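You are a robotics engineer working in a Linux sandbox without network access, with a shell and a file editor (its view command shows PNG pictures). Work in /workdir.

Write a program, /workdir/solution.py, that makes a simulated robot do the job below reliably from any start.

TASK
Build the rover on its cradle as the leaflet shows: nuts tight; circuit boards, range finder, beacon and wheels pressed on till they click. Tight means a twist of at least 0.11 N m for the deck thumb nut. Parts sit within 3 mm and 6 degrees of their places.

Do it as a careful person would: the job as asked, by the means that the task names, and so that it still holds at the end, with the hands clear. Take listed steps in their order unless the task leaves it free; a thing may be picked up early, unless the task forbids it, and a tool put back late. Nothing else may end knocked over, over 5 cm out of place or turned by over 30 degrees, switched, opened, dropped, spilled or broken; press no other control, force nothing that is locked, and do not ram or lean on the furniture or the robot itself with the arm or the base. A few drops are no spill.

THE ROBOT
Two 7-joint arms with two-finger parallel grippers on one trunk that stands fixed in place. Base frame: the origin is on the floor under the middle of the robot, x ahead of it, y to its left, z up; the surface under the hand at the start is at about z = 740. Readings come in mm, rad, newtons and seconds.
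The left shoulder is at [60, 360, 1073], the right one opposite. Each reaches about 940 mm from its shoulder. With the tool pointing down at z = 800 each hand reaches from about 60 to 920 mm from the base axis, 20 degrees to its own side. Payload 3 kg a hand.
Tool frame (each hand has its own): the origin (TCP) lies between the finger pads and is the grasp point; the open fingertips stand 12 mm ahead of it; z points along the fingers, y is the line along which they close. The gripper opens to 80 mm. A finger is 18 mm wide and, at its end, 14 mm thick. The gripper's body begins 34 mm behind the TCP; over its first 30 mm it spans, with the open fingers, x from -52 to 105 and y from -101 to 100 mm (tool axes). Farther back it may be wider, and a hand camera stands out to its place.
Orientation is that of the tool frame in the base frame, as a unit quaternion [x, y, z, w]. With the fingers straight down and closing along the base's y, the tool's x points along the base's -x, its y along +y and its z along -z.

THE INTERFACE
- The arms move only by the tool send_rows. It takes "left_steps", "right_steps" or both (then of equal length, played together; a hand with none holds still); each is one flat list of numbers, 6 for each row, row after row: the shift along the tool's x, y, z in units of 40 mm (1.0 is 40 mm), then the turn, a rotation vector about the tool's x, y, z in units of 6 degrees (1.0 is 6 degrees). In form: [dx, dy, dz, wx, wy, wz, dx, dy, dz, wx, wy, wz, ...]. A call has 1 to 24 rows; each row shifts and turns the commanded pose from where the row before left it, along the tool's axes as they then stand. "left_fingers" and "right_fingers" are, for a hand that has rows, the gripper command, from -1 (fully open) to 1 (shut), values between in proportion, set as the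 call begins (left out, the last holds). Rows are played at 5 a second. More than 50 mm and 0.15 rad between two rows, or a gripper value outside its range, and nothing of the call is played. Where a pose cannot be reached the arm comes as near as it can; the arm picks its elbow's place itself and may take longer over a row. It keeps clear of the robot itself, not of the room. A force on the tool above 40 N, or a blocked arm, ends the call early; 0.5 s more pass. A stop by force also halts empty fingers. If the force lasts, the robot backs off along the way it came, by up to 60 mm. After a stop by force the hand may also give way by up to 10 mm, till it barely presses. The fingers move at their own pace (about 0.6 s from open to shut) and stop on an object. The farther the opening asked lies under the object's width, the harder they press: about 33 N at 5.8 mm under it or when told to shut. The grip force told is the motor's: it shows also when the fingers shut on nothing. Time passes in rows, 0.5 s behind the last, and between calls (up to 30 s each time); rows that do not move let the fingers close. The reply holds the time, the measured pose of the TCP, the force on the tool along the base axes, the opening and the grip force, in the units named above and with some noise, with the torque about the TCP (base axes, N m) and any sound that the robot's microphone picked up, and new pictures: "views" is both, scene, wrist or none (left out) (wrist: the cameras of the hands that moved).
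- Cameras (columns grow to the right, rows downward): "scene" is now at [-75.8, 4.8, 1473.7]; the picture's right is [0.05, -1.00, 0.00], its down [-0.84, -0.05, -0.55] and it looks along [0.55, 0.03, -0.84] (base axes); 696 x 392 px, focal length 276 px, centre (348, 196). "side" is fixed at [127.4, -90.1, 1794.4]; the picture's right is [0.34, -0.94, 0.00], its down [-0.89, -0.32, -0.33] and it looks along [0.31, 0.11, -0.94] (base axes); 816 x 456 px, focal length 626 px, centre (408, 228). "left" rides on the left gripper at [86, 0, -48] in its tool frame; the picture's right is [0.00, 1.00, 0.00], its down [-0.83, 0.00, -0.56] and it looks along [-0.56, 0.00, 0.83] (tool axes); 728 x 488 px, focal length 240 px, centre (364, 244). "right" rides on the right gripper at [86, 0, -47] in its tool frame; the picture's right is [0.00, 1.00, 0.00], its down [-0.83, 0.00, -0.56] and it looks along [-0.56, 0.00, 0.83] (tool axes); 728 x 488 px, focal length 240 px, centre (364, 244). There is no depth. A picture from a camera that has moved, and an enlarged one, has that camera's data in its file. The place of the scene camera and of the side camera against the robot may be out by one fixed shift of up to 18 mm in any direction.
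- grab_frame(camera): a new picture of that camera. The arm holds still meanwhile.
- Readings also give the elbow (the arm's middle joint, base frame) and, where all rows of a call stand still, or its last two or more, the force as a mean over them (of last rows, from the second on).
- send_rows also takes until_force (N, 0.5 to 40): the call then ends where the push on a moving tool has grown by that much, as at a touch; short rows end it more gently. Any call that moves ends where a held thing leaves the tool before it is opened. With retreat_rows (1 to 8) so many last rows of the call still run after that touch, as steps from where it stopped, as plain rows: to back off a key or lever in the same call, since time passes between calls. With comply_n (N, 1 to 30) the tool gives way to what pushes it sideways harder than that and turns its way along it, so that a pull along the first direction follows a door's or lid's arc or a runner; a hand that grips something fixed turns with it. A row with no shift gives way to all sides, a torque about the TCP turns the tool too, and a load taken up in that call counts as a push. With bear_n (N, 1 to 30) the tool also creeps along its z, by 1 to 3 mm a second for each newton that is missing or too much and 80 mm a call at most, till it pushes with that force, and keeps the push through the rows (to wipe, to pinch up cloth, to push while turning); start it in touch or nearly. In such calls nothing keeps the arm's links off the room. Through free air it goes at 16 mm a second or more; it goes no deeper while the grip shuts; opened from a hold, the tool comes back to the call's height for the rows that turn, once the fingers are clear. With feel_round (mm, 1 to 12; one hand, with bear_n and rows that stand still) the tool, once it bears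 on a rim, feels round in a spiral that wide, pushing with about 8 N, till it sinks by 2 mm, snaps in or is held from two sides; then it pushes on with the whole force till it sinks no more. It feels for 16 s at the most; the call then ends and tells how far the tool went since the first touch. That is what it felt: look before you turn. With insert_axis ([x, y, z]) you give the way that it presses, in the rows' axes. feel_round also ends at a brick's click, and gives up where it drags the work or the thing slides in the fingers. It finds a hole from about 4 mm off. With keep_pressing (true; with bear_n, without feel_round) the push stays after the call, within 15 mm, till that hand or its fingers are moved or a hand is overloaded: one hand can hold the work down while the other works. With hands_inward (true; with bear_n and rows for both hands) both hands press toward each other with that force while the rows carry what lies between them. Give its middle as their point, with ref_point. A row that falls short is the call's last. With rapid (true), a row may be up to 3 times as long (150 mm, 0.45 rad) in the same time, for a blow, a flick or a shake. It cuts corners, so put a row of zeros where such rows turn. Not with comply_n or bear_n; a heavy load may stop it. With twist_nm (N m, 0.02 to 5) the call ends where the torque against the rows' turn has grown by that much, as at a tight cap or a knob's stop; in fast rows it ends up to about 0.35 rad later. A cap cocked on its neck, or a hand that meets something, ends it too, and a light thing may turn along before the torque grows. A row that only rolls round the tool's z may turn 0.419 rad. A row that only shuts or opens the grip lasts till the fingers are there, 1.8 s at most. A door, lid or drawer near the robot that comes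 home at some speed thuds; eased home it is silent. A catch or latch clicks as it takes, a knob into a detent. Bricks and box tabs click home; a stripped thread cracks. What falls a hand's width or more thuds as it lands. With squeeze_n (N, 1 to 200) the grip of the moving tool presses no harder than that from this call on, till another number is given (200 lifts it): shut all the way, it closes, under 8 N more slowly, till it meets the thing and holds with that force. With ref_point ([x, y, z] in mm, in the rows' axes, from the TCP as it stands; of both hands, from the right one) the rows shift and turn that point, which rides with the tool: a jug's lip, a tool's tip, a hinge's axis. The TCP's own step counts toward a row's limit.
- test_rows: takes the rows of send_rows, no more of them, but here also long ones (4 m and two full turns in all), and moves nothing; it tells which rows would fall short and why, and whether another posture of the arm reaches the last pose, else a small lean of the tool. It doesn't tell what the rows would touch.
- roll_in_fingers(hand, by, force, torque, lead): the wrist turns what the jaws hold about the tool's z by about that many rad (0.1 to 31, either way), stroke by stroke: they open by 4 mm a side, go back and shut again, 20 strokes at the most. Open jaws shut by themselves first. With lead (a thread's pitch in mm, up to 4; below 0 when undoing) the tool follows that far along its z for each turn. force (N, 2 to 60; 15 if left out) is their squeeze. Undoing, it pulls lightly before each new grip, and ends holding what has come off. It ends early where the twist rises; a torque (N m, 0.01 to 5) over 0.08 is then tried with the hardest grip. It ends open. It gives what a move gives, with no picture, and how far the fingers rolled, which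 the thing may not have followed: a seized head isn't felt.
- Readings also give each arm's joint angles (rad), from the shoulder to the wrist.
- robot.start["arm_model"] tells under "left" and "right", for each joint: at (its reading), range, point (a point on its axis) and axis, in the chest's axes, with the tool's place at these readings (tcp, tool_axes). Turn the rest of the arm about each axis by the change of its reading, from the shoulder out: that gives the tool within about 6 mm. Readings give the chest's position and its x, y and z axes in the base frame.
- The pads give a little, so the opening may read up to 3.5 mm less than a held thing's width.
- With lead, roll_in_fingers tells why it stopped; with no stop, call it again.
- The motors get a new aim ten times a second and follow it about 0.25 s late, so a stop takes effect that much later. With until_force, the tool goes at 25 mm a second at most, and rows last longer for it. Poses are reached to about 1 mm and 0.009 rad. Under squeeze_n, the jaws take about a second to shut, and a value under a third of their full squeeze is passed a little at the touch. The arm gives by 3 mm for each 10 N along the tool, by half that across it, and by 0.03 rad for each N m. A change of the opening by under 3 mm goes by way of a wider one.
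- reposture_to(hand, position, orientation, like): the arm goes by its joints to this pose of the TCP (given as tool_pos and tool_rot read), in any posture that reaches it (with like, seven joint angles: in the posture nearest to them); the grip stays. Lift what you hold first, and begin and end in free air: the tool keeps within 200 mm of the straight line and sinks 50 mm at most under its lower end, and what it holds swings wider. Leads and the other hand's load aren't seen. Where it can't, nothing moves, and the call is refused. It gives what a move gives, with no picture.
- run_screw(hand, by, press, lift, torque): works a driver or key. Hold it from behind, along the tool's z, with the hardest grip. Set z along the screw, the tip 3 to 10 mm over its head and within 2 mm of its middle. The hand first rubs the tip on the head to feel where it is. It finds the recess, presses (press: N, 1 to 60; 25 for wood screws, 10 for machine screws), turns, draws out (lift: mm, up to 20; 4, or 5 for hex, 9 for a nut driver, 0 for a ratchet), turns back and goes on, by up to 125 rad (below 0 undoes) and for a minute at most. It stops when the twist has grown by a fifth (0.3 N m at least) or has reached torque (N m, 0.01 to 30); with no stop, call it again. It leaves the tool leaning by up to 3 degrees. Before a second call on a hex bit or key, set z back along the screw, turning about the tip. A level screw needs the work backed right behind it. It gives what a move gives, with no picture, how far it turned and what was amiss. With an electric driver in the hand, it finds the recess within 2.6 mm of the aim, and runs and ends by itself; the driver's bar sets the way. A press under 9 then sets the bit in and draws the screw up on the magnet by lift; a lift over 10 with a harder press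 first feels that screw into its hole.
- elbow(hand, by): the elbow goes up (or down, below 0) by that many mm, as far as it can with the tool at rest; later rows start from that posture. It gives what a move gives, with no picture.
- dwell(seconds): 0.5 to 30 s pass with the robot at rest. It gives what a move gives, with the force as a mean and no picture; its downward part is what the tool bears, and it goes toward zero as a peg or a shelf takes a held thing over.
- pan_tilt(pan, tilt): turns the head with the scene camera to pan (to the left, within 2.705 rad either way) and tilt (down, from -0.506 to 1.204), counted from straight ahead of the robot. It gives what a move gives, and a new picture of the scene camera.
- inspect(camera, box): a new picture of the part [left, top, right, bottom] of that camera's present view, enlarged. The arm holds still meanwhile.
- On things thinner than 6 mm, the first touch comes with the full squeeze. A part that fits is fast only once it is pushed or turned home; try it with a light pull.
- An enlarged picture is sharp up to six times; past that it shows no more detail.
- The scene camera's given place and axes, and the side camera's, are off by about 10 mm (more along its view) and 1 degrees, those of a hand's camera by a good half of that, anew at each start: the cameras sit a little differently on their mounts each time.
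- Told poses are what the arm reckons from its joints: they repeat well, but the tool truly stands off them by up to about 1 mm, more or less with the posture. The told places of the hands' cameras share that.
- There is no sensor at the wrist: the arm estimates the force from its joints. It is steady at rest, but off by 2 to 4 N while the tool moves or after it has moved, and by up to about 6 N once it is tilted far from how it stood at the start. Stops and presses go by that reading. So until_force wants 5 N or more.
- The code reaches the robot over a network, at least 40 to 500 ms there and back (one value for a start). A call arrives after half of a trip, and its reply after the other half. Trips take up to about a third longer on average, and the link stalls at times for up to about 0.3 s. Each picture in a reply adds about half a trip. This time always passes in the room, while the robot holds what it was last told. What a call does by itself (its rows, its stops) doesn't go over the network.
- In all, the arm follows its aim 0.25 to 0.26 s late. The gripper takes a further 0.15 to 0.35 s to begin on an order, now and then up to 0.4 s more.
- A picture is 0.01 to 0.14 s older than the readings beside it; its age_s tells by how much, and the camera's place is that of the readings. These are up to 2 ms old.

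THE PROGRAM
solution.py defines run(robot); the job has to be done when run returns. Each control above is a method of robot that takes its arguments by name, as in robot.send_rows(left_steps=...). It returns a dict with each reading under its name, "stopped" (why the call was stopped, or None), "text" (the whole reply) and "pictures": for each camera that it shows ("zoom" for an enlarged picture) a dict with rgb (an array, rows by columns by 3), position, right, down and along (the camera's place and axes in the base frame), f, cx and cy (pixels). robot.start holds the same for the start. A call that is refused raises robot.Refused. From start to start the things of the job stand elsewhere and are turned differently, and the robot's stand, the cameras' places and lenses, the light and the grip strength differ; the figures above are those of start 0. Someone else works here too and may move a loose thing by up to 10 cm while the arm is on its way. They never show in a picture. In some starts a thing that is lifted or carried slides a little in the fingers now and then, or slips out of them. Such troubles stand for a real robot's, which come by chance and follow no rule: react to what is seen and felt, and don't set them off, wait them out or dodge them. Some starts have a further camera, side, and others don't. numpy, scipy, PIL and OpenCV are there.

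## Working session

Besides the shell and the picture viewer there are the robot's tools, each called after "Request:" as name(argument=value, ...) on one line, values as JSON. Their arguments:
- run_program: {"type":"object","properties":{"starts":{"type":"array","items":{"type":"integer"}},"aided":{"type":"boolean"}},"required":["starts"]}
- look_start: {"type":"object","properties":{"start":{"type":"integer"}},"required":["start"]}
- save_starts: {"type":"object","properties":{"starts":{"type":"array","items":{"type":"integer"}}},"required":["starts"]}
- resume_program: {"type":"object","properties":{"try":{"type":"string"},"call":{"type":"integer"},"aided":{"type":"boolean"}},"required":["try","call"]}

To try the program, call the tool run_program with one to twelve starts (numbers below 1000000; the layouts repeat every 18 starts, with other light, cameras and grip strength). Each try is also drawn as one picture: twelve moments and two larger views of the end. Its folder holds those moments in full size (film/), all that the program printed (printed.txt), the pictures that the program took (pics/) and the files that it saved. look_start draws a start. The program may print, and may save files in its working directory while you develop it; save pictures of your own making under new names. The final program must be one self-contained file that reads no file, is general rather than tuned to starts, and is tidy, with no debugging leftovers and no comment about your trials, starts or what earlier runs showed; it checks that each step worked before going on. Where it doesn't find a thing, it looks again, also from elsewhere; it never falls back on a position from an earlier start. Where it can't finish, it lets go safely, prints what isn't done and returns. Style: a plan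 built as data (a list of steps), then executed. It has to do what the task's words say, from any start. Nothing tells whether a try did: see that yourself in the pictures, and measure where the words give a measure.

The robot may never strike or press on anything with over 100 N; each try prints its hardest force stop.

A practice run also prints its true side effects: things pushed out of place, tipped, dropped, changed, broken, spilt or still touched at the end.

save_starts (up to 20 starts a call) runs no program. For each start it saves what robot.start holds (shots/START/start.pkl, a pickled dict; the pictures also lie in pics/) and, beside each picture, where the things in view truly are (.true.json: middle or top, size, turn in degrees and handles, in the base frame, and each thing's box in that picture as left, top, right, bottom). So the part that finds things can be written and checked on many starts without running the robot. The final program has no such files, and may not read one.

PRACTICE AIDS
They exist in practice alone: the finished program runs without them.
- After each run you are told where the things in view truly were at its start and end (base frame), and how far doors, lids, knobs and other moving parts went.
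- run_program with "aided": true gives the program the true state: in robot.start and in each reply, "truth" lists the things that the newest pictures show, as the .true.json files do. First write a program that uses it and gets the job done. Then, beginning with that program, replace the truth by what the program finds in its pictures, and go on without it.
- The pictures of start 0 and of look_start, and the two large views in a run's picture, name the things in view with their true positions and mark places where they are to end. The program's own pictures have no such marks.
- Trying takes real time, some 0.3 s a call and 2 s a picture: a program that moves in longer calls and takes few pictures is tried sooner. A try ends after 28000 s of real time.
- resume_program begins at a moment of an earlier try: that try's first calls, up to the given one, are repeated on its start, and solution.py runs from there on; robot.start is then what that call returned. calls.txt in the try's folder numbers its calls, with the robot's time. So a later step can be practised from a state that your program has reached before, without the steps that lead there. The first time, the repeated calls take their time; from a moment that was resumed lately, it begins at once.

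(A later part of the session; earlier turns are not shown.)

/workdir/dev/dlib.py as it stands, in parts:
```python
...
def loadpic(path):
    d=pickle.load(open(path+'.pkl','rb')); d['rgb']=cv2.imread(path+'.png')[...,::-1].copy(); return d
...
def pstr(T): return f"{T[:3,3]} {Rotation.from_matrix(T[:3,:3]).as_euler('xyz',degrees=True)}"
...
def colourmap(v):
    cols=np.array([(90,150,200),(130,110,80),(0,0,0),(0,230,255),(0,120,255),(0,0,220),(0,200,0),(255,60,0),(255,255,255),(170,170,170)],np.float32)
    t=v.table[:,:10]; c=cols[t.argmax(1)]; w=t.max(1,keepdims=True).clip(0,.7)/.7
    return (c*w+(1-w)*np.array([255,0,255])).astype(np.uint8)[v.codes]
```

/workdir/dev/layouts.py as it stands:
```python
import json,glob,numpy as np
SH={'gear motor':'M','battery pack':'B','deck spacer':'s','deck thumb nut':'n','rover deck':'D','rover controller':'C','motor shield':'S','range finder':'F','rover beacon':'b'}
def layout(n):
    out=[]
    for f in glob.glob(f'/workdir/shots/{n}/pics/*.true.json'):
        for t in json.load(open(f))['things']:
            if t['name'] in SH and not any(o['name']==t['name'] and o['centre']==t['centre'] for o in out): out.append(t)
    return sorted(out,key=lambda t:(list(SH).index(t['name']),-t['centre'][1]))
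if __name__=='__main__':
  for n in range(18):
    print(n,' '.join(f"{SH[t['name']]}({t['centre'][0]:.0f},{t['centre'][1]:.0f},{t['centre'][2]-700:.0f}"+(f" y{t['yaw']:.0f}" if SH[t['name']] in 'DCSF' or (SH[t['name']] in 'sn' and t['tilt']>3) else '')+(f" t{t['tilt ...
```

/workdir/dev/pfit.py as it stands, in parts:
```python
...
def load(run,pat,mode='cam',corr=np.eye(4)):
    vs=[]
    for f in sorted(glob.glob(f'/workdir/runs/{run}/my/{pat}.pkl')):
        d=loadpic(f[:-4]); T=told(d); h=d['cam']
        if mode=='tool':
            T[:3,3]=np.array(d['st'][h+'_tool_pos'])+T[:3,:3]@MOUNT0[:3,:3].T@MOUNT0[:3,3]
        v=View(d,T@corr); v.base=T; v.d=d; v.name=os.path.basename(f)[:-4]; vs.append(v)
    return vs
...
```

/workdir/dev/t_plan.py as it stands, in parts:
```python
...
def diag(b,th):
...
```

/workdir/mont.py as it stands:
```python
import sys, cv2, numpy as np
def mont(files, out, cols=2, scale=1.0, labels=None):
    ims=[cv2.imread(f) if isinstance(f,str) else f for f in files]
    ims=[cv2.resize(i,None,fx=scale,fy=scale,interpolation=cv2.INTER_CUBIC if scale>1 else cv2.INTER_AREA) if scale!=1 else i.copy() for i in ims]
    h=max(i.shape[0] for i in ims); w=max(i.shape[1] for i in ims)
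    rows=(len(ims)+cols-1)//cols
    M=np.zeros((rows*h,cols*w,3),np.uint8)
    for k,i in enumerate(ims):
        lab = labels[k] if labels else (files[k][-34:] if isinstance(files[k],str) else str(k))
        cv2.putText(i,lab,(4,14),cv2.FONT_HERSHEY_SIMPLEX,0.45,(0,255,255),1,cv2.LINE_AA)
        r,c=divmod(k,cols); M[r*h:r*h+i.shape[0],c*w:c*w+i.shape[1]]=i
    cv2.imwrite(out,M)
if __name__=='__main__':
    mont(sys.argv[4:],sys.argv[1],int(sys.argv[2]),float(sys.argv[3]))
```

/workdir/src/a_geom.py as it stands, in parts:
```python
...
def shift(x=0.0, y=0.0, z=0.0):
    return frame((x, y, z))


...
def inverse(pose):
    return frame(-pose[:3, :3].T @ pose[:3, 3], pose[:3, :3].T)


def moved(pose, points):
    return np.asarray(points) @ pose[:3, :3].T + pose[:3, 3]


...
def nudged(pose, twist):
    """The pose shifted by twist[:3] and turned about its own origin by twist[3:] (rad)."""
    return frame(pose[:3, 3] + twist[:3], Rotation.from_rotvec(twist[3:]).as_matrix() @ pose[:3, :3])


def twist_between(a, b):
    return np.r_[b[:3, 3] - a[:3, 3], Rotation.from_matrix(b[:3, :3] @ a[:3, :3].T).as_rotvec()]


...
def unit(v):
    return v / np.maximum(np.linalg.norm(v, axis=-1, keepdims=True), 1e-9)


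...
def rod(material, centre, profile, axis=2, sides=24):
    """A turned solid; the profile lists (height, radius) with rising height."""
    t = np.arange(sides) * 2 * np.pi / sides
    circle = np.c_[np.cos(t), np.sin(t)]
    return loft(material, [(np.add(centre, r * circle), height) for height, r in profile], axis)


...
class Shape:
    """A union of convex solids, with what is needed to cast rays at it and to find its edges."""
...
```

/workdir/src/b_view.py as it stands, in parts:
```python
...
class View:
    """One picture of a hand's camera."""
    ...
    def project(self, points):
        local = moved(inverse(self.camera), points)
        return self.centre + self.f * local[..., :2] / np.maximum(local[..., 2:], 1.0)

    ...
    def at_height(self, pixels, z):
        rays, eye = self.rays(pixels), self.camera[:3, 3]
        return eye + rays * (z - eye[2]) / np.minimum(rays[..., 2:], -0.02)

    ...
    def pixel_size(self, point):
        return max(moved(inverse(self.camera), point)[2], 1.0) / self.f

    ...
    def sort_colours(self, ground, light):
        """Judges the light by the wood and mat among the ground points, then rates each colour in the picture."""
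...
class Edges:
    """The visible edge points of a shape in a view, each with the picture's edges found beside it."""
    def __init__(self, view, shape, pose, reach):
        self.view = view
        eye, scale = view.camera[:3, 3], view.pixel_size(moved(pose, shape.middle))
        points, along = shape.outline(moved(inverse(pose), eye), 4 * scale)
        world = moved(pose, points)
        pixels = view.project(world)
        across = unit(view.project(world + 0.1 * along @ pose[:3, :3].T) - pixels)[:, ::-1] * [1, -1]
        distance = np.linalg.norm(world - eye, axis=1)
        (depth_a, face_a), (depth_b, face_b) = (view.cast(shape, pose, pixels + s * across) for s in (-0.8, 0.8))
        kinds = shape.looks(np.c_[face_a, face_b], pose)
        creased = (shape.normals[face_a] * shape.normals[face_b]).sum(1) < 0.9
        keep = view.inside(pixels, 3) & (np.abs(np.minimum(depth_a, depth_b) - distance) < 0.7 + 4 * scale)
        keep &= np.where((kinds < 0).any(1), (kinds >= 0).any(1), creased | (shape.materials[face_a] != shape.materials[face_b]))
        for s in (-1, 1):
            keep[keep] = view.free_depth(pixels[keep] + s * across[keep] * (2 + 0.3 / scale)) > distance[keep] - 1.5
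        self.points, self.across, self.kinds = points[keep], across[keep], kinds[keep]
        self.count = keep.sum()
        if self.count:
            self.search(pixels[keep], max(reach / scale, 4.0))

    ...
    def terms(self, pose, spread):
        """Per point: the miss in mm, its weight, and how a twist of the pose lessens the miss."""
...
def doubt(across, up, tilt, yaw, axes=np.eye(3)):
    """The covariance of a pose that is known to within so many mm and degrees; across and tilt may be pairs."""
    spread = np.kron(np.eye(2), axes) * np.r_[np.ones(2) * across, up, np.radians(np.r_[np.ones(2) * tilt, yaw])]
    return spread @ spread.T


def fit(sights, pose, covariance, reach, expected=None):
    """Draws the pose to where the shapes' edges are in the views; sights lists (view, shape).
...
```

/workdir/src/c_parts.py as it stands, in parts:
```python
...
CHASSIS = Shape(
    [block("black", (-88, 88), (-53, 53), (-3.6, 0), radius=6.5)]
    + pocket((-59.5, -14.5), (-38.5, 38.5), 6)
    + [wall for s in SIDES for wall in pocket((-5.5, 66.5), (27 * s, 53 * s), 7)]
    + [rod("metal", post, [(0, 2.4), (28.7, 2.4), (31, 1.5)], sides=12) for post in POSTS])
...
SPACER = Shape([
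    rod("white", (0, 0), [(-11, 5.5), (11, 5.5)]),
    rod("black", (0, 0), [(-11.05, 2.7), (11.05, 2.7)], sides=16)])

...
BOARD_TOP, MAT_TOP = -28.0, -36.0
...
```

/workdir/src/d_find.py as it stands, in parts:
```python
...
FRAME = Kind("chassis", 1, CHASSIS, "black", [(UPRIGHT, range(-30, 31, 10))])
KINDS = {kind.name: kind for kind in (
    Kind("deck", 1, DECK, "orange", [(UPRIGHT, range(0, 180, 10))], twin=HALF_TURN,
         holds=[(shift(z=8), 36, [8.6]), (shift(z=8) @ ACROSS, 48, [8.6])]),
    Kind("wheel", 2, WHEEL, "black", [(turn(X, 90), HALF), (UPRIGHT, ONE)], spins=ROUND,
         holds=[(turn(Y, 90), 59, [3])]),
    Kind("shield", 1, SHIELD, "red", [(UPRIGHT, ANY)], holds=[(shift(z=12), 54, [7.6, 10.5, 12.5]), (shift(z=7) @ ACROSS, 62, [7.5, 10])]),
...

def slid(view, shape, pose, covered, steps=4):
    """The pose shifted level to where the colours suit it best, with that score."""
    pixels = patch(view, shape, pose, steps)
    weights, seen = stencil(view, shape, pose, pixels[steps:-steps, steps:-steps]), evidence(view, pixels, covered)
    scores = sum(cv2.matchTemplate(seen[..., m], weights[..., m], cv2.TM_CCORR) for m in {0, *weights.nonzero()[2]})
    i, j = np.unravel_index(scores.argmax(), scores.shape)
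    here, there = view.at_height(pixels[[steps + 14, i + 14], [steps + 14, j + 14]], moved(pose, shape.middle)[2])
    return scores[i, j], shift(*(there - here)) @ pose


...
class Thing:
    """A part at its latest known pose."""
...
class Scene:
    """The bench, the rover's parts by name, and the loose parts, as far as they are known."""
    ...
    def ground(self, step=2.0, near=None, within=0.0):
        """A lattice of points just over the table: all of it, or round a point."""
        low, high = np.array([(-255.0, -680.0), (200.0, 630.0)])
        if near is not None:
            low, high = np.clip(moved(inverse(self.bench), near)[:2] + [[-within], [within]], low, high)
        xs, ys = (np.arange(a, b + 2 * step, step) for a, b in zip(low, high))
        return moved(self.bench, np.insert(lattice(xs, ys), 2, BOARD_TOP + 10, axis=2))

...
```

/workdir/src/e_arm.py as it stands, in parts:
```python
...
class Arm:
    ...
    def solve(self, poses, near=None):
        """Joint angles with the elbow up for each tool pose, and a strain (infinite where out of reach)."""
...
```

View /workdir/v/t.png

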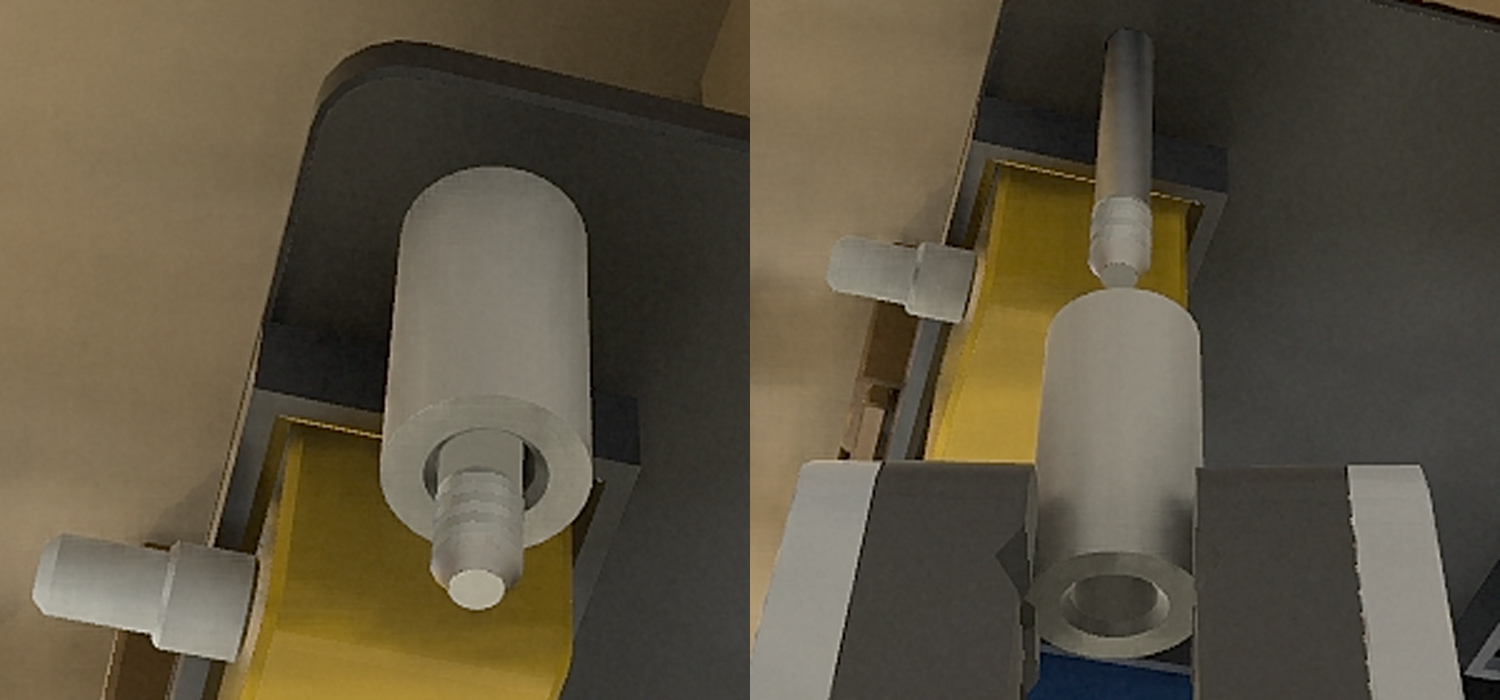

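```bash
cd /workdir; sed -n 1,62p runs/010_start9/log.txt | cut -c1-260; python3 dev/ov.py 010 30 32 39 41
```

```text
#1 2s repost l   -> [399.6, 399.8, 1179.7] F[-0.4, -0.7, 0.2] w80.0 g0.0
#2 4s send_r l 1 {'left_fingers': 0.7} -> [400.0, 400.2, 1179.8] F[-0.8, -0.6, 0.7] w12.0 g0.0
#4 6s send_r l 1 {'left_fingers': -1.0} -> [400.0, 400.2, 1179.8] F[-0.6, -0.5, 0.6] w80.0 g0.1
#6 8s repost r   -> [399.8, -399.9, 1180.3] F[-3.0, 0.8, 0.0] w80.0 g0.0
#7 10s send_r r 1 {'right_fingers': 0.7} -> [399.9, -399.9, 1180.3] F[-3.2, 0.4, -0.5] w12.0 g0.0
#9 11s send_r r 1 {'right_fingers': -1.0} -> [399.9, -399.9, 1180.4] F[-2.9, 0.1, -0.5] w80.0 g0.1
#13 17s repost l   -> [547.4, 235.7, 1066.9] F[-2.3, -0.4, 0.9] w80.0 g0.0
#14 17s send_r l 1 {'left_fingers': -1.0} -> [547.3, 235.9, 1066.8] F[-2.1, -0.5, 0.5] w80.0 g0.0
#20 22s repost l   -> [399.9, 399.8, 1180.2] F[0.8, -1.0, 1.4] w80.0 g0.0
#21 25s repost r   -> [555.1, -342.7, 1066.9] F[-2.6, 2.1, -1.5] w80.0 g0.1
#22 26s send_r r 1 {'right_fingers': -1.0} -> [555.0, -342.7, 1067.1] F[-2.4, 2.4, -1.3] w80.0 g0.1
   rover v[15, 23] s=0.55 d=[-1.34  3.26  5.3 ] [ 0.   0.1 -0.9] at [579.83 -49.38 776.17] [ 0.   0.1 -0. ]
   spot deck v[16, 17] | 0.58 [589.69 212.12 756.08] [ 0.4 -0.1 -0. ]
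   spot wheel v[16, 17] | 0.44 [639.73 100.75 781.7 ] [89.4 -2.2 -0.1] | 0.43 [ 641.05 -199.06  776.84] [89.9  1.4  0.1]
   spot shield v[16, 17] | 0.52 [ 386.07 -278.86  747.24] [ 0.   0.3 31.1]
   spot battery v[16, 17] | 0.59 [ 617.73 -283.94  750.88] [  -1.6   -0.6 -142.9]
   spot controller v[16, 17] | 0.43 [ 424.06 -419.9   741.93] [ -2.3  -4.9 118.6]
   spot motor v[16, 17] | 0.54 [531.2   98.88 759.57] [-0.5  1.4 -0.2] | 0.49 [ 531.4  -198.15  762.02] [-178.9    4.     0.7]
   spot beacon v[16, 17] | 0.43 [470.44  91.43 749.55] [-3.3  1.4 -2.2]
   spot finder v[16, 17] | 0.35 [573.68  46.58 747.46] [ 0.9  0.1 -4.4]
   spot nut v[16, 17] | 0.53 [ 748.94 -297.18  740.2 ] [-1.7  1.6  3. ] | 0.52 [ 428.25 -163.17  748.17] [-1.6 -0.5 -0. ] | 0.49 [ 495.01 -358.61  748.12] [ 0.9 -1.4  4.4] | 0.48 [447.36 -86.68 748.19] [-3.  -0.8 -1.9]
   spot spacer v[16, 17] | 0.62 [577.97 322.2  751.35] [-0.1  0.4  7.3] | 0.60 [421.21  74.68 759.47] [ 0.4 -0.8  3. ] | 0.53 [689.9   88.18 762.74] [ 0.4  0.1 -5.8] | 0.50 [620.21  64.91 759.35] [-2.8  0.8 -6.8]
=== battery after call 27 real 64s cpu 19s
   plan right battery direct=True w=38 take [ 617.73 -283.94  771.38] [180.    0.  127.1] leave [542.85 -49.37 796.72] [179.9   0.  -90. ] q=[ 0.57  0.53  0.    2.12  0.    0.49 -1.  ] 0.1s
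#28 44s repost r   -> [617.9, -284.1, 881.3] F[-2.2, -0.5, 0.3] w80.0 g0.0
#29 45s send_r r 1 {'right_fingers': -1.0} -> [618.0, -284.3, 881.3] F[-2.3, -0.8, 0.3] w80.0 g0.1
   spot battery v[30] | 0.30 [ 614.11 -278.96  747.52] [   0.7   -1.  -143.1]
   plan right battery direct=True w=38 take [ 614.11 -278.96  768.67] [180.    0.  126.9] leave [542.85 -49.37 796.72] [179.9   0.  -90. ] q=[ 0.57  0.53  0.    2.12  0.    0.49 -1.  ] 0.1s
#31 46s send_r r 3 {'right_fingers': -0.55} -> [614.3, -278.4, 809.2] F[-4.2, 0.2, -0.1] w61.9 g0.1
      miss [0.19 0.56 0.53] [0. 0. 0.]
   refit battery v[30, 32] s=0.36 d=[ 1.27 -0.45 -1.02] [-1.6 -2.7  0.2]
#33 48s send_r r 1 {'right_fingers': -0.12} -> [613.0, -279.2, 792.8] F[-3.5, 1.4, 0.4] w45.0 g0.1
      miss [-1.08 -0.1   0.19] [ 0.1 -0.1  0.1]
#34 49s send_r r 1 {'until_force': 8} -> [614.9, -279.4, 769.7] F[-3.1, -1.5, -2.5] w45.0 g0.1
      miss [ 0.47 -0.56 -0.92] [0.1 0.1 0.1]
#35 50s send_r r 1 {'right_fingers': 1.0} -> [614.9, -279.4, 769.8] F[-2.4, -1.2, -2.5] w37.6 g22.1
#36 52s send_r r 3  -> [613.6, -279.4, 829.7] F[-2.5, -1.8, -2.3] w37.6 g22.0
      miss [-0.24  0.81 -0.09] [-0.1  0.2 -0. ]
#37 53s repost r   -> [613.1, -279.9, 879.4] F[-4.3, -0.2, -2.2] w37.6 g21.8
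#38 56s repost r   -> [543.1, -48.4, 851.5] F[-2.6, -0.3, -1.4] w37.6 g22.1
#39 57s send_r r 1  -> [542.5, -49.2, 843.0] F[-3.4, 1.6, -0.7] w37.6 g22.1
      miss [-0.41 -0.52  1.13] [ 0.2 -0.1  0. ]
   refit battery v[40] s=0.36 d=[-0.1   1.27 -4.06] [-4.1 -0.2  0.4]
   rover v[40] s=0.62 d=[ 0.37 -0.91 -1.4 ] [-0.1  0.  -0.1] at [580.2  -50.29 774.78] [-0.1  0.1 -0.1]
   refit chassis v[40] s=0.62 d=[-0. -0. -0.] [-0. -0.  0.]
#41 58s send_r r 2  -> [543.6, -51.7, 811.0] F[-3.0, 1.5, -2.6] w37.6 g22.8
      miss [ 0.16  0.74 -0.47] [-0.2 -0.1 -0. ]
   refit battery v[42] s=0.62 d=[ 0.23  3.78 -0.79] [-1.7 -0.2 -0.5]
   rover v[40, 42] s=0.54 d=[-0.17  0.13  0.35] [-0.1 -0.  -0.1] at [580.03 -50.15 775.13] [-0.3  0.1 -0.2]
   refit chassis v[40, 42] s=0.54 d=[-0.    0.01 -0.  ] [-0. -0. -0.]
#43 60s send_r r 1  -> [543.1, -57.3, 808.4] F[-3.0, 1.5, -2.5] w37.6 g21.3
      miss [-0.04 -0.66 -0.51] [0.  0.1 0.1]
#44 60s send_r r 1  -> [543.4, -56.7, 806.9] F[-2.5, 1.5, -1.5] w37.6 g22.2
      miss [ 0.26 -0.05 -0.01] [-0.   0.1  0.2]
#45 62s send_r r 6 {'until_force': 8} -> [543.6, -56.9, 804.5] F[-2.3, 0.2, -0.8] w37.6 g22.3 stopped in row 5 (right hand): the force on the tool changed by as much as was asked; the commanded pose now lies on the row's line, as far along as the tool got STOP
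      miss [ 0.48 -0.2   8.09] [0.  0.1 0.2]
   short 5.09 off [ 0.47 -0.24 -0.  ] [0.  0.1 0.2]
#46 69s send_r r 5 {'bear_n': 10, 'insert_axis': [0.1, -0.01, 1.0], 'feel_round': 3} -> [542.7, -58.4, 799.8] F[-2.3, 0.9, -1.3] w37.6 g21.8 the right tool went since the first touch: [-0.9, -1.4, 0.0] stopped in row 5 (right hand): it sank and bears again, or
   short 0.38 off [-0.43 -1.72  0.  ] [0.  0.1 0.3]
#47 70s send_r r 1 {'right_fingers': -0.07} -> [542.7, -58.5, 799.7] F[-2.2, 0.8, -1.6] w42.6 g0.1
#48 71s send_r r 2  -> [543.0, -58.5, 844.1] F[-3.4, -0.5, -0.5] w42.6 g0.0
      miss [-0.14 -0.   -0.6 ] [-0.1  0.1  0. ]Traceback (most recent call last):
  File "/workdir/dev/ov.py", line 11, in <module>
    p=f'{rundir(r)}/my/{int(n):04d}'; d=loadpic(p); v=View(d,d['tool'],d['mount'],d['opening'])
                                        ~~~~~~~^^^
  File "<string>", line 10, in loadpic
FileNotFoundError: [Errno 2] No such file or directory: '/workdir/runs/010_start9/my/0039.pkl'
```

View /workdir/v/ov.png

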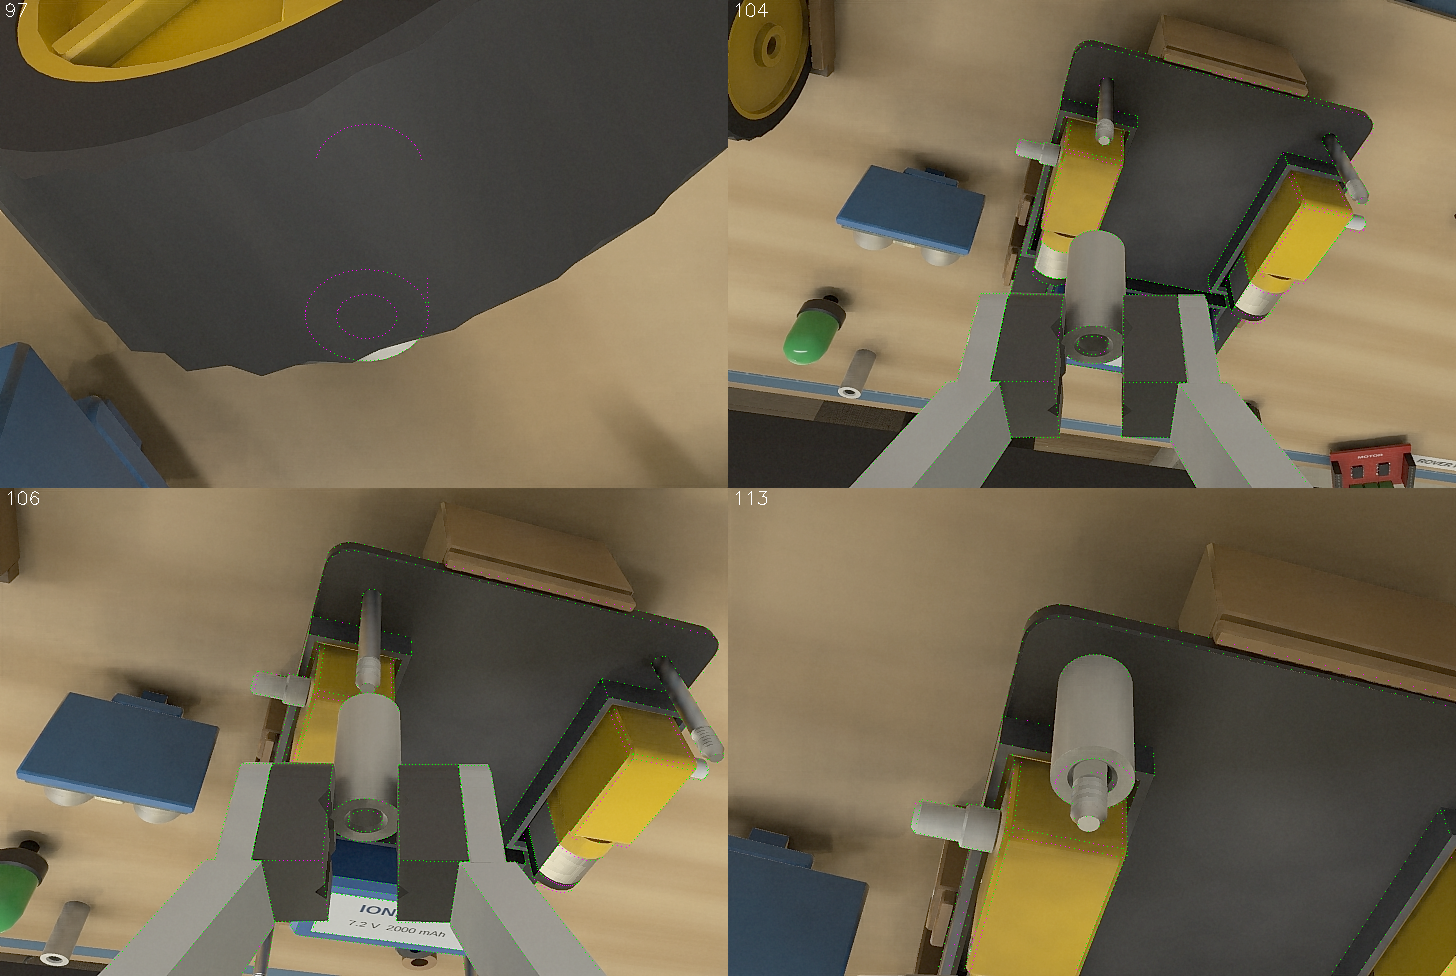

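```bash
cd /workdir; python3 dev/ov.py 010 30 32 40 42
```

```text
(no output)
```

View /workdir/v/ov.png

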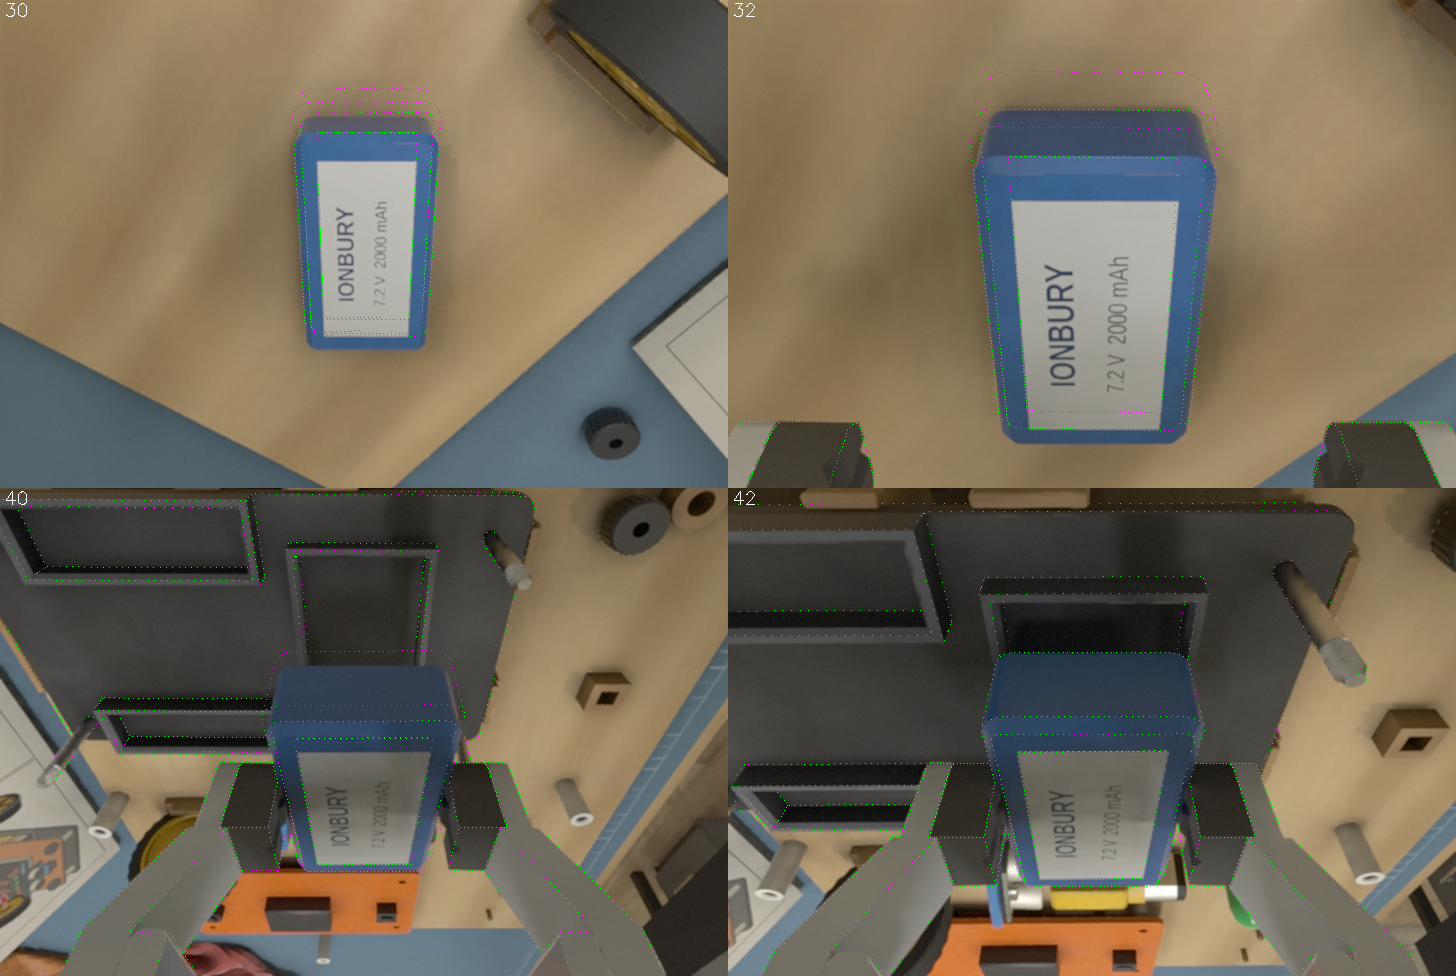

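```bash
cd /workdir; cat >> dev/dlib.py <<'EOF'
def rundir(r): return sorted(glob.glob(f'/workdir/runs/{r}*'))[-1]
KK=dict(KINDS,chassis=FRAME)
def load_scene(d):
    s=Scene(d['bench']); s.leaflet=d['leaflet']
    s.rover={n:Thing(KK[k],p) for n,(k,p) in d['rover'].items()}; s.loose=[Thing(KK[k],p) for k,p in d['loose']]
    return s
def myview(r,n):
    p=f'{rundir(r)}/my/{int(n):04d}'; d=loadpic(p); v=View(d,d['tool'],d['mount'],d['opening']); v.n=n; v.d=d
    v.drawn=pickle.load(open(p+'.fit','rb')) if os.path.exists(p+'.fit') else {}
    if d['scene']:
        v.scene=sc=load_scene(d['scene']); c=v.at_height(v.size/2,sc.bench[2,3]+BOARD_TOP); w=v.pixel_size(c)*v.size[0]
        v.light=v.sort_colours(sc.ground(w/60,c,w),d['light'])
    return v
EOF
cat > dev/t.py <<'EOF'
exec(open('/workdir/dev/dlib.py').read())
vs=[myview('010',n) for n in (30,42,95,106)]
for v in vs: print(v.light, v.d['light'], v.grain)
mont([i for v in vs for i in (v.rgb[...,::-1],colourmap(v))],'/workdir/v/t.png',4,.55)
EOF
python3 dev/t.py
```

```text
[-0.14 -0.13 -0.13] [-0.06 -0.05 -0.04] 0.0063129924
[0.06 0.07 0.09] [0.04 0.05 0.08] 0.009087469
[-0.16 -0.13 -0.09] [-0.2  -0.17 -0.14] 0.007378008
[0.04 0.06 0.07] [-0.04 -0.02  0.  ] 0.008714821
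```

View /workdir/v/t.png

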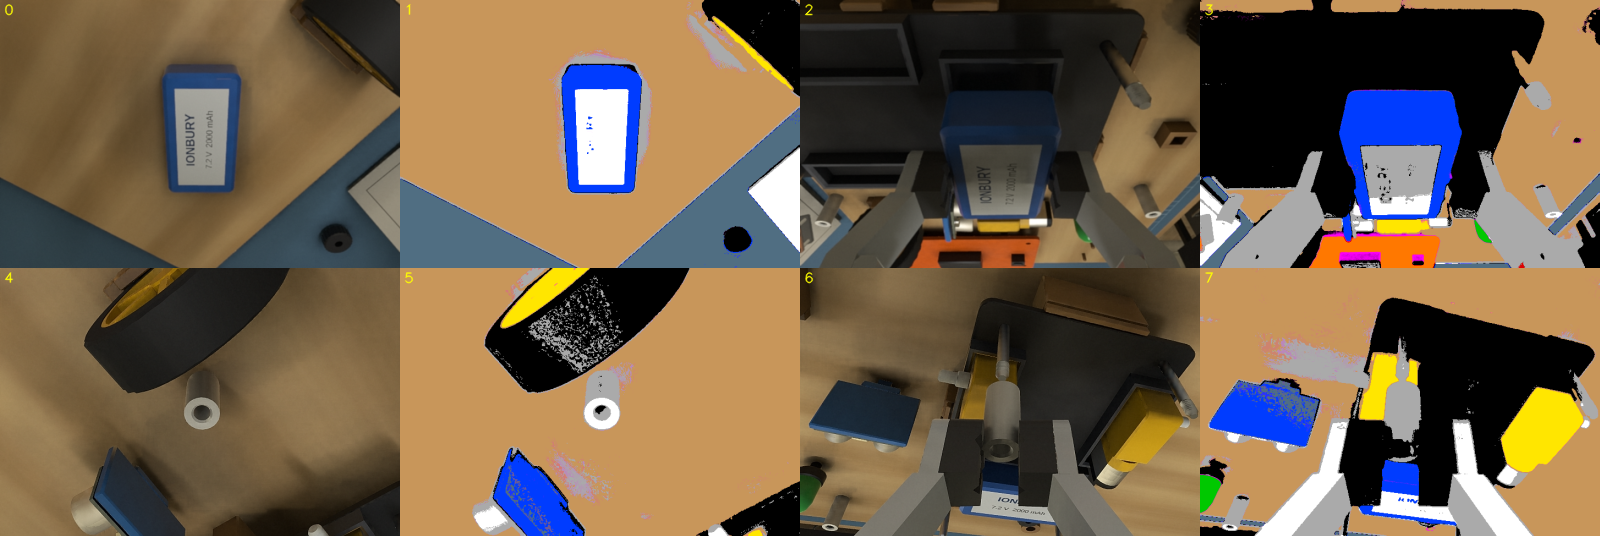

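```bash
cd /workdir; python3 - <<'EOF'
import re
p='src/c_parts.py'; s=open(p).read()
s=s.replace('rod("black", (0, 0), [(-11.05, 2.7), (11.05, 2.7)], sides=16)])','rod("hole", (0, 0), [(-11.03, 3.3), (11.03, 3.3)], sides=16)])')
open(p,'w').write(s)
p='src/d_find.py'; s=open(p).read()
s=s.replace('def slid(view, shape, pose, covered, steps=4):','def slid(view, shape, pose, covered, steps=8):')
open(p,'w').write(s)
EOF
cat > dev/t.py <<'EOF'
exec(open('/workdir/dev/dlib.py').read())
def ray_axes(v,p):
    z=unit(p-v.camera[:3,3]); x=unit(np.cross(v.camera[:3,1],z)); return np.c_[x,np.cross(z,x),z]
for g in ('log',.5,1,2.2):
  print(g)
  for n,key in ((95,'spacer'),(104,'spacer'),(106,'spacer'),(113,'spacer'),(42,'battery'),(64,'motor'),(85,'motor')):
    v=myview('010',n)
    if key not in v.drawn: print(n,list(v.drawn)); continue
    k,T=v.drawn[key]
    if g!='log':
        lin=(v.rgb.astype(np.float32)+20)/100; v.tones=cv2.GaussianBlur(lin**g/g,(0,0),.9)
    v.hiders=v.hand+[(KK[k2].shape,T2) for n2,(k2,T2) in v.drawn.items() if not n2.startswith(key) and n2!='chassis']
    P,C,s=fit([(v,KK[k].shape)],T,doubt(5,5,1,1),2)
    print('  ',n,f'{s:.2f}',pstr(P),'in tool',moved(inverse(v.tool),P[:3,3]))
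EOF
python3 dev/t.py
```

```text
log
   95 0.66 [625.    69.94 771.24] [-0.85  0.78  3.08] in tool [  6.98   0.39 114.96]
   104 0.51 [658.25  -9.37 857.53] [ 1.    1.58 15.02] in tool [ 2.    0.09 16.08]
   106 0.51 [657.65 -10.37 825.35] [ 0.28  1.   14.96] in tool [ 2.56  0.12 15.61]
   113 0.39 [656.98  -8.93 787.66] [ 0.14 -6.73 14.64] in tool [-0.03  0.04 61.44]
   42 0.63 [543.66 -45.44 786.4 ] [-1.9  -0.16 -0.62] in tool [-4.66 -0.13 24.95]
   64 0.54 [610.21 -10.52 800.66] [ 0.08 -0.05 -0.1 ] in tool [ 5.09  0.   11.29]
   85 0.46 [610.81 -89.67 799.14] [-179.99    0.04    0.13] in tool [ 4.7   0.02 11.11]
0.5
   95 0.66 [624.99  69.93 771.19] [-0.83  0.81  3.03] in tool [  6.96   0.38 115.01]
   104 0.50 [658.19  -9.39 857.49] [ 0.95  1.57 15.03] in tool [ 1.94  0.1  16.12]
   106 0.51 [657.61 -10.39 825.31] [ 0.33  0.98 14.98] in tool [ 2.51  0.13 15.64]
   113 0.40 [657.    -8.89 787.68] [-0.07 -6.6  14.6 ] in tool [ 0.    0.02 61.42]
   42 0.61 [543.66 -45.42 786.38] [-1.94 -0.13 -0.63] in tool [-4.68 -0.13 24.97]
   64 0.52 [610.22 -10.52 800.66] [ 0.06 -0.07 -0.1 ] in tool [ 5.08  0.01 11.29]
   85 0.43 [610.75 -89.67 799.2 ] [-179.93    0.04    0.14] in tool [ 4.76  0.02 11.05]
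1
   95 0.66 [625.03  69.97 771.3 ] [-0.85  0.78  3.05] in tool [  7.02   0.4  114.9 ]
   104 0.50 [658.19  -9.41 857.48] [ 0.95  1.56 15.05] in tool [ 1.93  0.11 16.12]
   106 0.50 [657.55 -10.42 825.26] [ 0.36  0.92 14.97] in tool [ 2.45  0.14 15.7 ]
   113 0.40 [656.99  -8.9  787.67] [-0.03 -6.64 14.65] in tool [-0.01  0.02 61.44]
   42 0.59 [543.67 -45.4  786.35] [-1.97 -0.12 -0.65] in tool [-4.7  -0.14 25.  ]
   64 0.50 [610.18 -10.51 800.7 ] [ 0.14 -0.07 -0.09] in tool [ 5.12  0.02 11.25]
   85 0.42 [610.69 -89.67 799.27] [-179.83    0.07    0.14] in tool [ 4.82  0.02 10.98]
2.2
   95 0.66 [625.05  70.   771.36] [-0.8   0.79  3.09] in tool [  7.06   0.39 114.84]
   104 0.46 [658.19  -9.42 857.48] [ 0.98  1.5  15.08] in tool [ 1.93  0.12 16.12]
   106 0.47 [657.46 -10.45 825.18] [ 0.38  0.82 14.97] in tool [ 2.35  0.15 15.78]
   113 0.44 [659.29  -8.34 790.34] [ 0.03 -2.37 14.77] in tool [ 2.32  0.1  58.74]
   42 0.51 [543.68 -45.35 786.3 ] [-2.02 -0.13 -0.68] in tool [-4.75 -0.14 25.05]
   64 0.41 [610.05 -10.49 800.76] [ 0.26  0.01 -0.08] in tool [ 5.25  0.04 11.19]
   85 0.35 [610.62 -89.67 799.34] [-179.78    0.07    0.11] in tool [ 4.88  0.02 10.91]
```

```bash
cd /workdir; cat > dev/t.py <<'EOF'
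exec(open('/workdir/dev/dlib.py').read())
ims=[]
def crop(v,img,p,r=70,up=3):
    c=v.project(p).round().astype(int)*up; r*=up; img=cv2.copyMakeBorder(img,r,r,r,r,0)
    return cv2.resize(img[c[1]:c[1]+2*r,c[0]:c[0]+2*r],(500,500),interpolation=cv2.INTER_AREA)
def dr(v,items,up=3):
    img=cv2.resize((255*(v.rgb[...,::-1]/255.)**(1/1.5)).astype(np.uint8),None,fx=up,fy=up,interpolation=cv2.INTER_CUBIC)
    for S,T in items:
        e=Edges(v,S,T,1)
        for p in v.project(moved(T,e.points)): cv2.circle(img,tuple(((p+.5)*up-.5).round().astype(int)),1,(0,0,255),-1)
    return img
v=myview('010',95); v.hiders=v.hand
P,C,s=fit([(v,SPACER)],shift(621,65,759),doubt(5,.01,.01,1),2); print(pstr(P),s); ims.append(crop(v,dr(v,[(SPACER,P)]),P[:3,3]))
v=myview('010',113); v.hiders=v.hand
P,C,s=fit([(v,SPACER)],shift(656,-10,786.8),doubt(5,.01,.01,1),2); print(pstr(P),s); Ch=shift(580,-50,775.8); ims.append(crop(v,dr(v,[(SPACER,P),(CHASSIS,Ch)]),P[:3,3],120))
v=myview('010',106); v.hiders=v.hand
P,C,s=fit([(v,SPACER)],v.tool@shift(0,0,18.3),doubt(5,.01,.01,1),2); print(pstr(inverse(v.tool)@P),s); ims.append(crop(v,dr(v,[(SPACER,P),(CHASSIS,Ch)]),P[:3,3],120))
cv2.imwrite('v/t.png',np.hstack(ims))
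EOF
python3 dev/t.py
```

```text
[621.29  65.93 759.  ] [ 0.    0.   -0.04] 0.37964977025341023
[657.04  -8.97 786.8 ] [ 0.   -0.    0.06] 0.3375684632193508
[-0.59 -0.02 18.29] [ 0.    0.   -0.06] 0.30664550092232085
```

View /workdir/v/t.png

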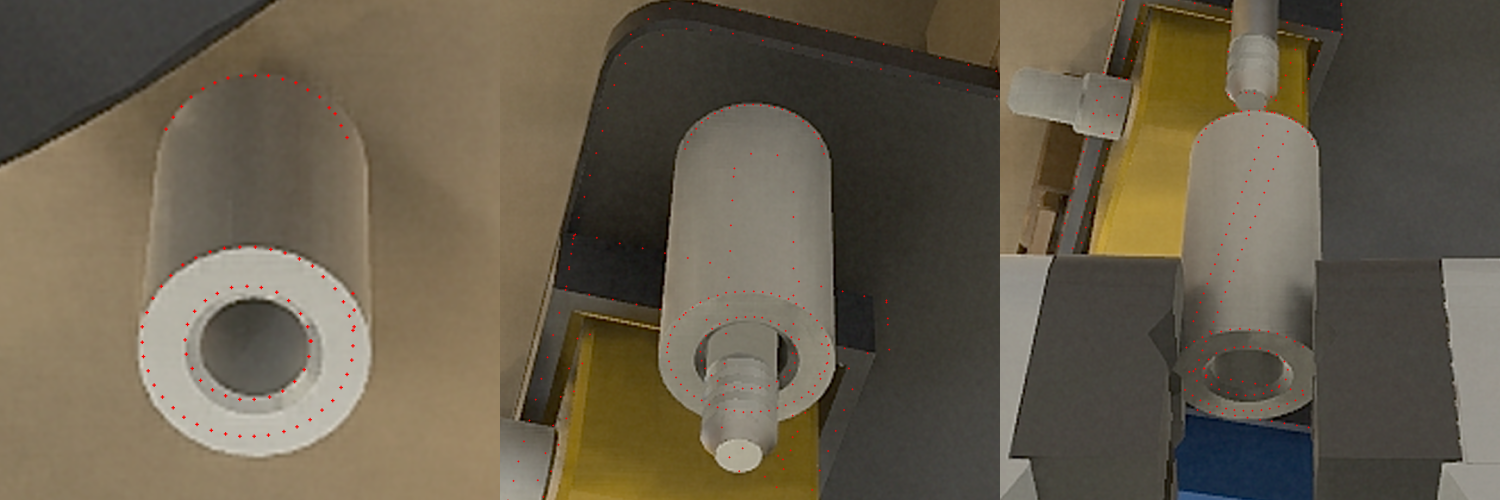

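```bash
cd /workdir; python3 - <<'EOF'
p='src/b_view.py'; s=open(p).read()
s=s.replace("(np.abs(np.minimum(depth_a, depth_b) - distance) < 0.7 + 4 * scale)","(np.maximum(depth_a, depth_b) > distance - 0.4 - 3 * scale)")
open(p,'w').write(s)
EOF
cat > dev/pfit.py <<'EOF'
exec(open('/workdir/dev/dlib.py').read())
def edge_param(shape,pts):
    A=shape.ends[:,0]; D=shape.ends[:,1]-A; L=(D*D).sum(1)+1e-12; I=[];T=[]
    for ch in np.array_split(pts,len(pts)//200+1):
        t=(((ch[:,None]-A)*D).sum(2)/L).clip(0,1); d=np.linalg.norm(A+t[...,None]*D-ch[:,None],axis=2); i=d.argmin(1); I.append(i); T.append(t[np.arange(len(ch)),i])
    return np.concatenate(I),np.concatenate(T)
def on_edges(shape,i,t): return shape.ends[i,0]+t[:,None]*(shape.ends[i,1]-shape.ends[i,0])
def pfit(model,P,free,groups,sched=(2,1.2,.8,.6,.5),pprior=1.5):
    """groups: [views, pose, covariance]"""
    P=dict(P); P0=dict(P); nf=len(free); G=[dict(views=v,pose=p,pose0=p,prior=np.linalg.inv(c)) for v,p,c in groups]; n=nf+6*len(G)
    for span in sched:
        S=Shape(model(P)); Sd=[Shape(model({**P,k:P[k]+.01})) for k in free]
        for g in G:
            g['e']=[e for e in (Edges(v,S,g['pose'],span) for v in g['views']) if e.count>5]
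            for e in g['e']:
                i,t=edge_param(S,e.points); b=on_edges(S,i,t); e.dp=np.stack([(on_edges(s,i,t)-b)/.01 for s in Sd],2)
        for spread in (.6,.5,.4,.3,.25,.25):
            H=np.zeros((n,n)); B=np.zeros(n)
            for j,k in enumerate(free): H[j,j]+=1/pprior**2; B[j]+=(P0[k]-P[k])/pprior**2
            for a,g in enumerate(G):
                o=nf+6*a; H[o:o+6,o:o+6]+=g['prior']; B[o:o+6]+=g['prior']@twist_between(g['pose'],g['pose0']); g['sup']=[]
                for e in g['e']:
                    m,w,sl=e.terms(g['pose'],spread*span); g['sup'].append(w.mean())
                    J=np.c_[np.einsum('ni,nik->nk',sl[:,:3]@g['pose'][:3,:3],e.dp),sl]; ix=np.r_[np.arange(nf),o+np.arange(6)]; w=w/.3**2
                    H[np.ix_(ix,ix)]+=J.T@(J*w[:,None]); B[ix]+=J.T@(w*m)
            x=np.linalg.solve(H,B)
            for j,k in enumerate(free): P[k]+=x[j]
            for a,g in enumerate(G):
                g['pose']=nudged(g['pose'],x[nf+6*a:nf+6*a+6])
                for e in g['e']: e.points=e.points+e.dp@x[:nf]
    C=np.sqrt(np.diag(np.linalg.inv(H)))
    print(' '.join(f'{k}={P[k]:.2f}'+(f'(±{C[j]:.1f})' if C[j]>.1 else '') for j,k in enumerate(free)))
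    for g in G: print('  ',pstr(g['pose']),np.array(g['sup']))
    return P,G
def dr(v,items,up=2,gam=1.5):
    img=cv2.resize((255*(v.rgb[...,::-1]/255.)**(1/gam)).astype(np.uint8),None,fx=up,fy=up,interpolation=cv2.INTER_CUBIC)
    for S,T in items:
        e=Edges(v,S,T,1)
        if not e.count: continue
        for p,w in zip(v.project(moved(T,e.points)),e.terms(T,.2)[1]): cv2.circle(img,tuple(((p+.5)*up-.5).round().astype(int)),1,(0,255,0) if w>.4 else (255,0,255),-1)
    return img
def crop(v,S,T,size=480,up=3,extra=(),k=1.15):
    img=dr(v,[(S,T),*extra],up); px=v.project(moved(T,S.corners)); c=((px.min(0)+px.max(0))/2*up).round().astype(int); r=int(np.ptp(px,axis=0).max()/2*k*up)
    img=cv2.copyMakeBorder(img,r,r,r,r,0); c=c.clip(0)
    return cv2.resize(img[c[1]:c[1]+2*r,c[0]:c[0]+2*r],(size,size),interpolation=cv2.INTER_AREA)
def sheet(ims,cols=3,out='/workdir/v/t.png'):
    ims=list(ims)+[np.zeros_like(ims[0])]*(-len(ims)%cols); cv2.imwrite(out,np.vstack([np.hstack(ims[i:i+cols]) for i in range(0,len(ims),cols)]))
EOF
cat > dev/t.py <<'EOF'
exec(open('/workdir/dev/pfit.py').read())
def model(P): return [rod('white',(0,0),[(-11,P['R']),(-11+P['L'],P['R'])]),rod('hole',(0,0),[(-11.03,P['r']),(-11+P['L']+.03,P['r'])],sides=16)]
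a,b,c=[myview('010',n) for n in (95,113,106)]
for v in (a,b,c): v.hiders=v.hand
P,G=pfit(model,dict(R=5.8,L=22,r=3.4),['R','L','r'],[([a],shift(621,65.5,759),doubt(3,.05,.1,1)),([b],shift(656.5,-9.5,786.8),doubt(3,.05,2,1)),([c],c.tool@shift(0,0,18),doubt(3,3,1,1))])
print(pstr(inverse(c.tool)@G[2]['pose']))
S=Shape(model(P)); sheet([crop(g['views'][0],S,g['pose']) for g in G])
EOF
python3 dev/t.py
```

```text
R=6.04 L=22.34(±0.2) r=3.53
   [621.27  65.33 759.  ] [ 0. -0.  0.] [0.68]
   [656.58  -8.98 786.8 ] [-0.05  0.07 -0.05] [0.69]
   [653.63 -11.28 822.46] [-179.8    -0.81   15.06] [0.6]
[-1.62 -0.07 18.41] [ 0.6  -0.4  -0.01]
```

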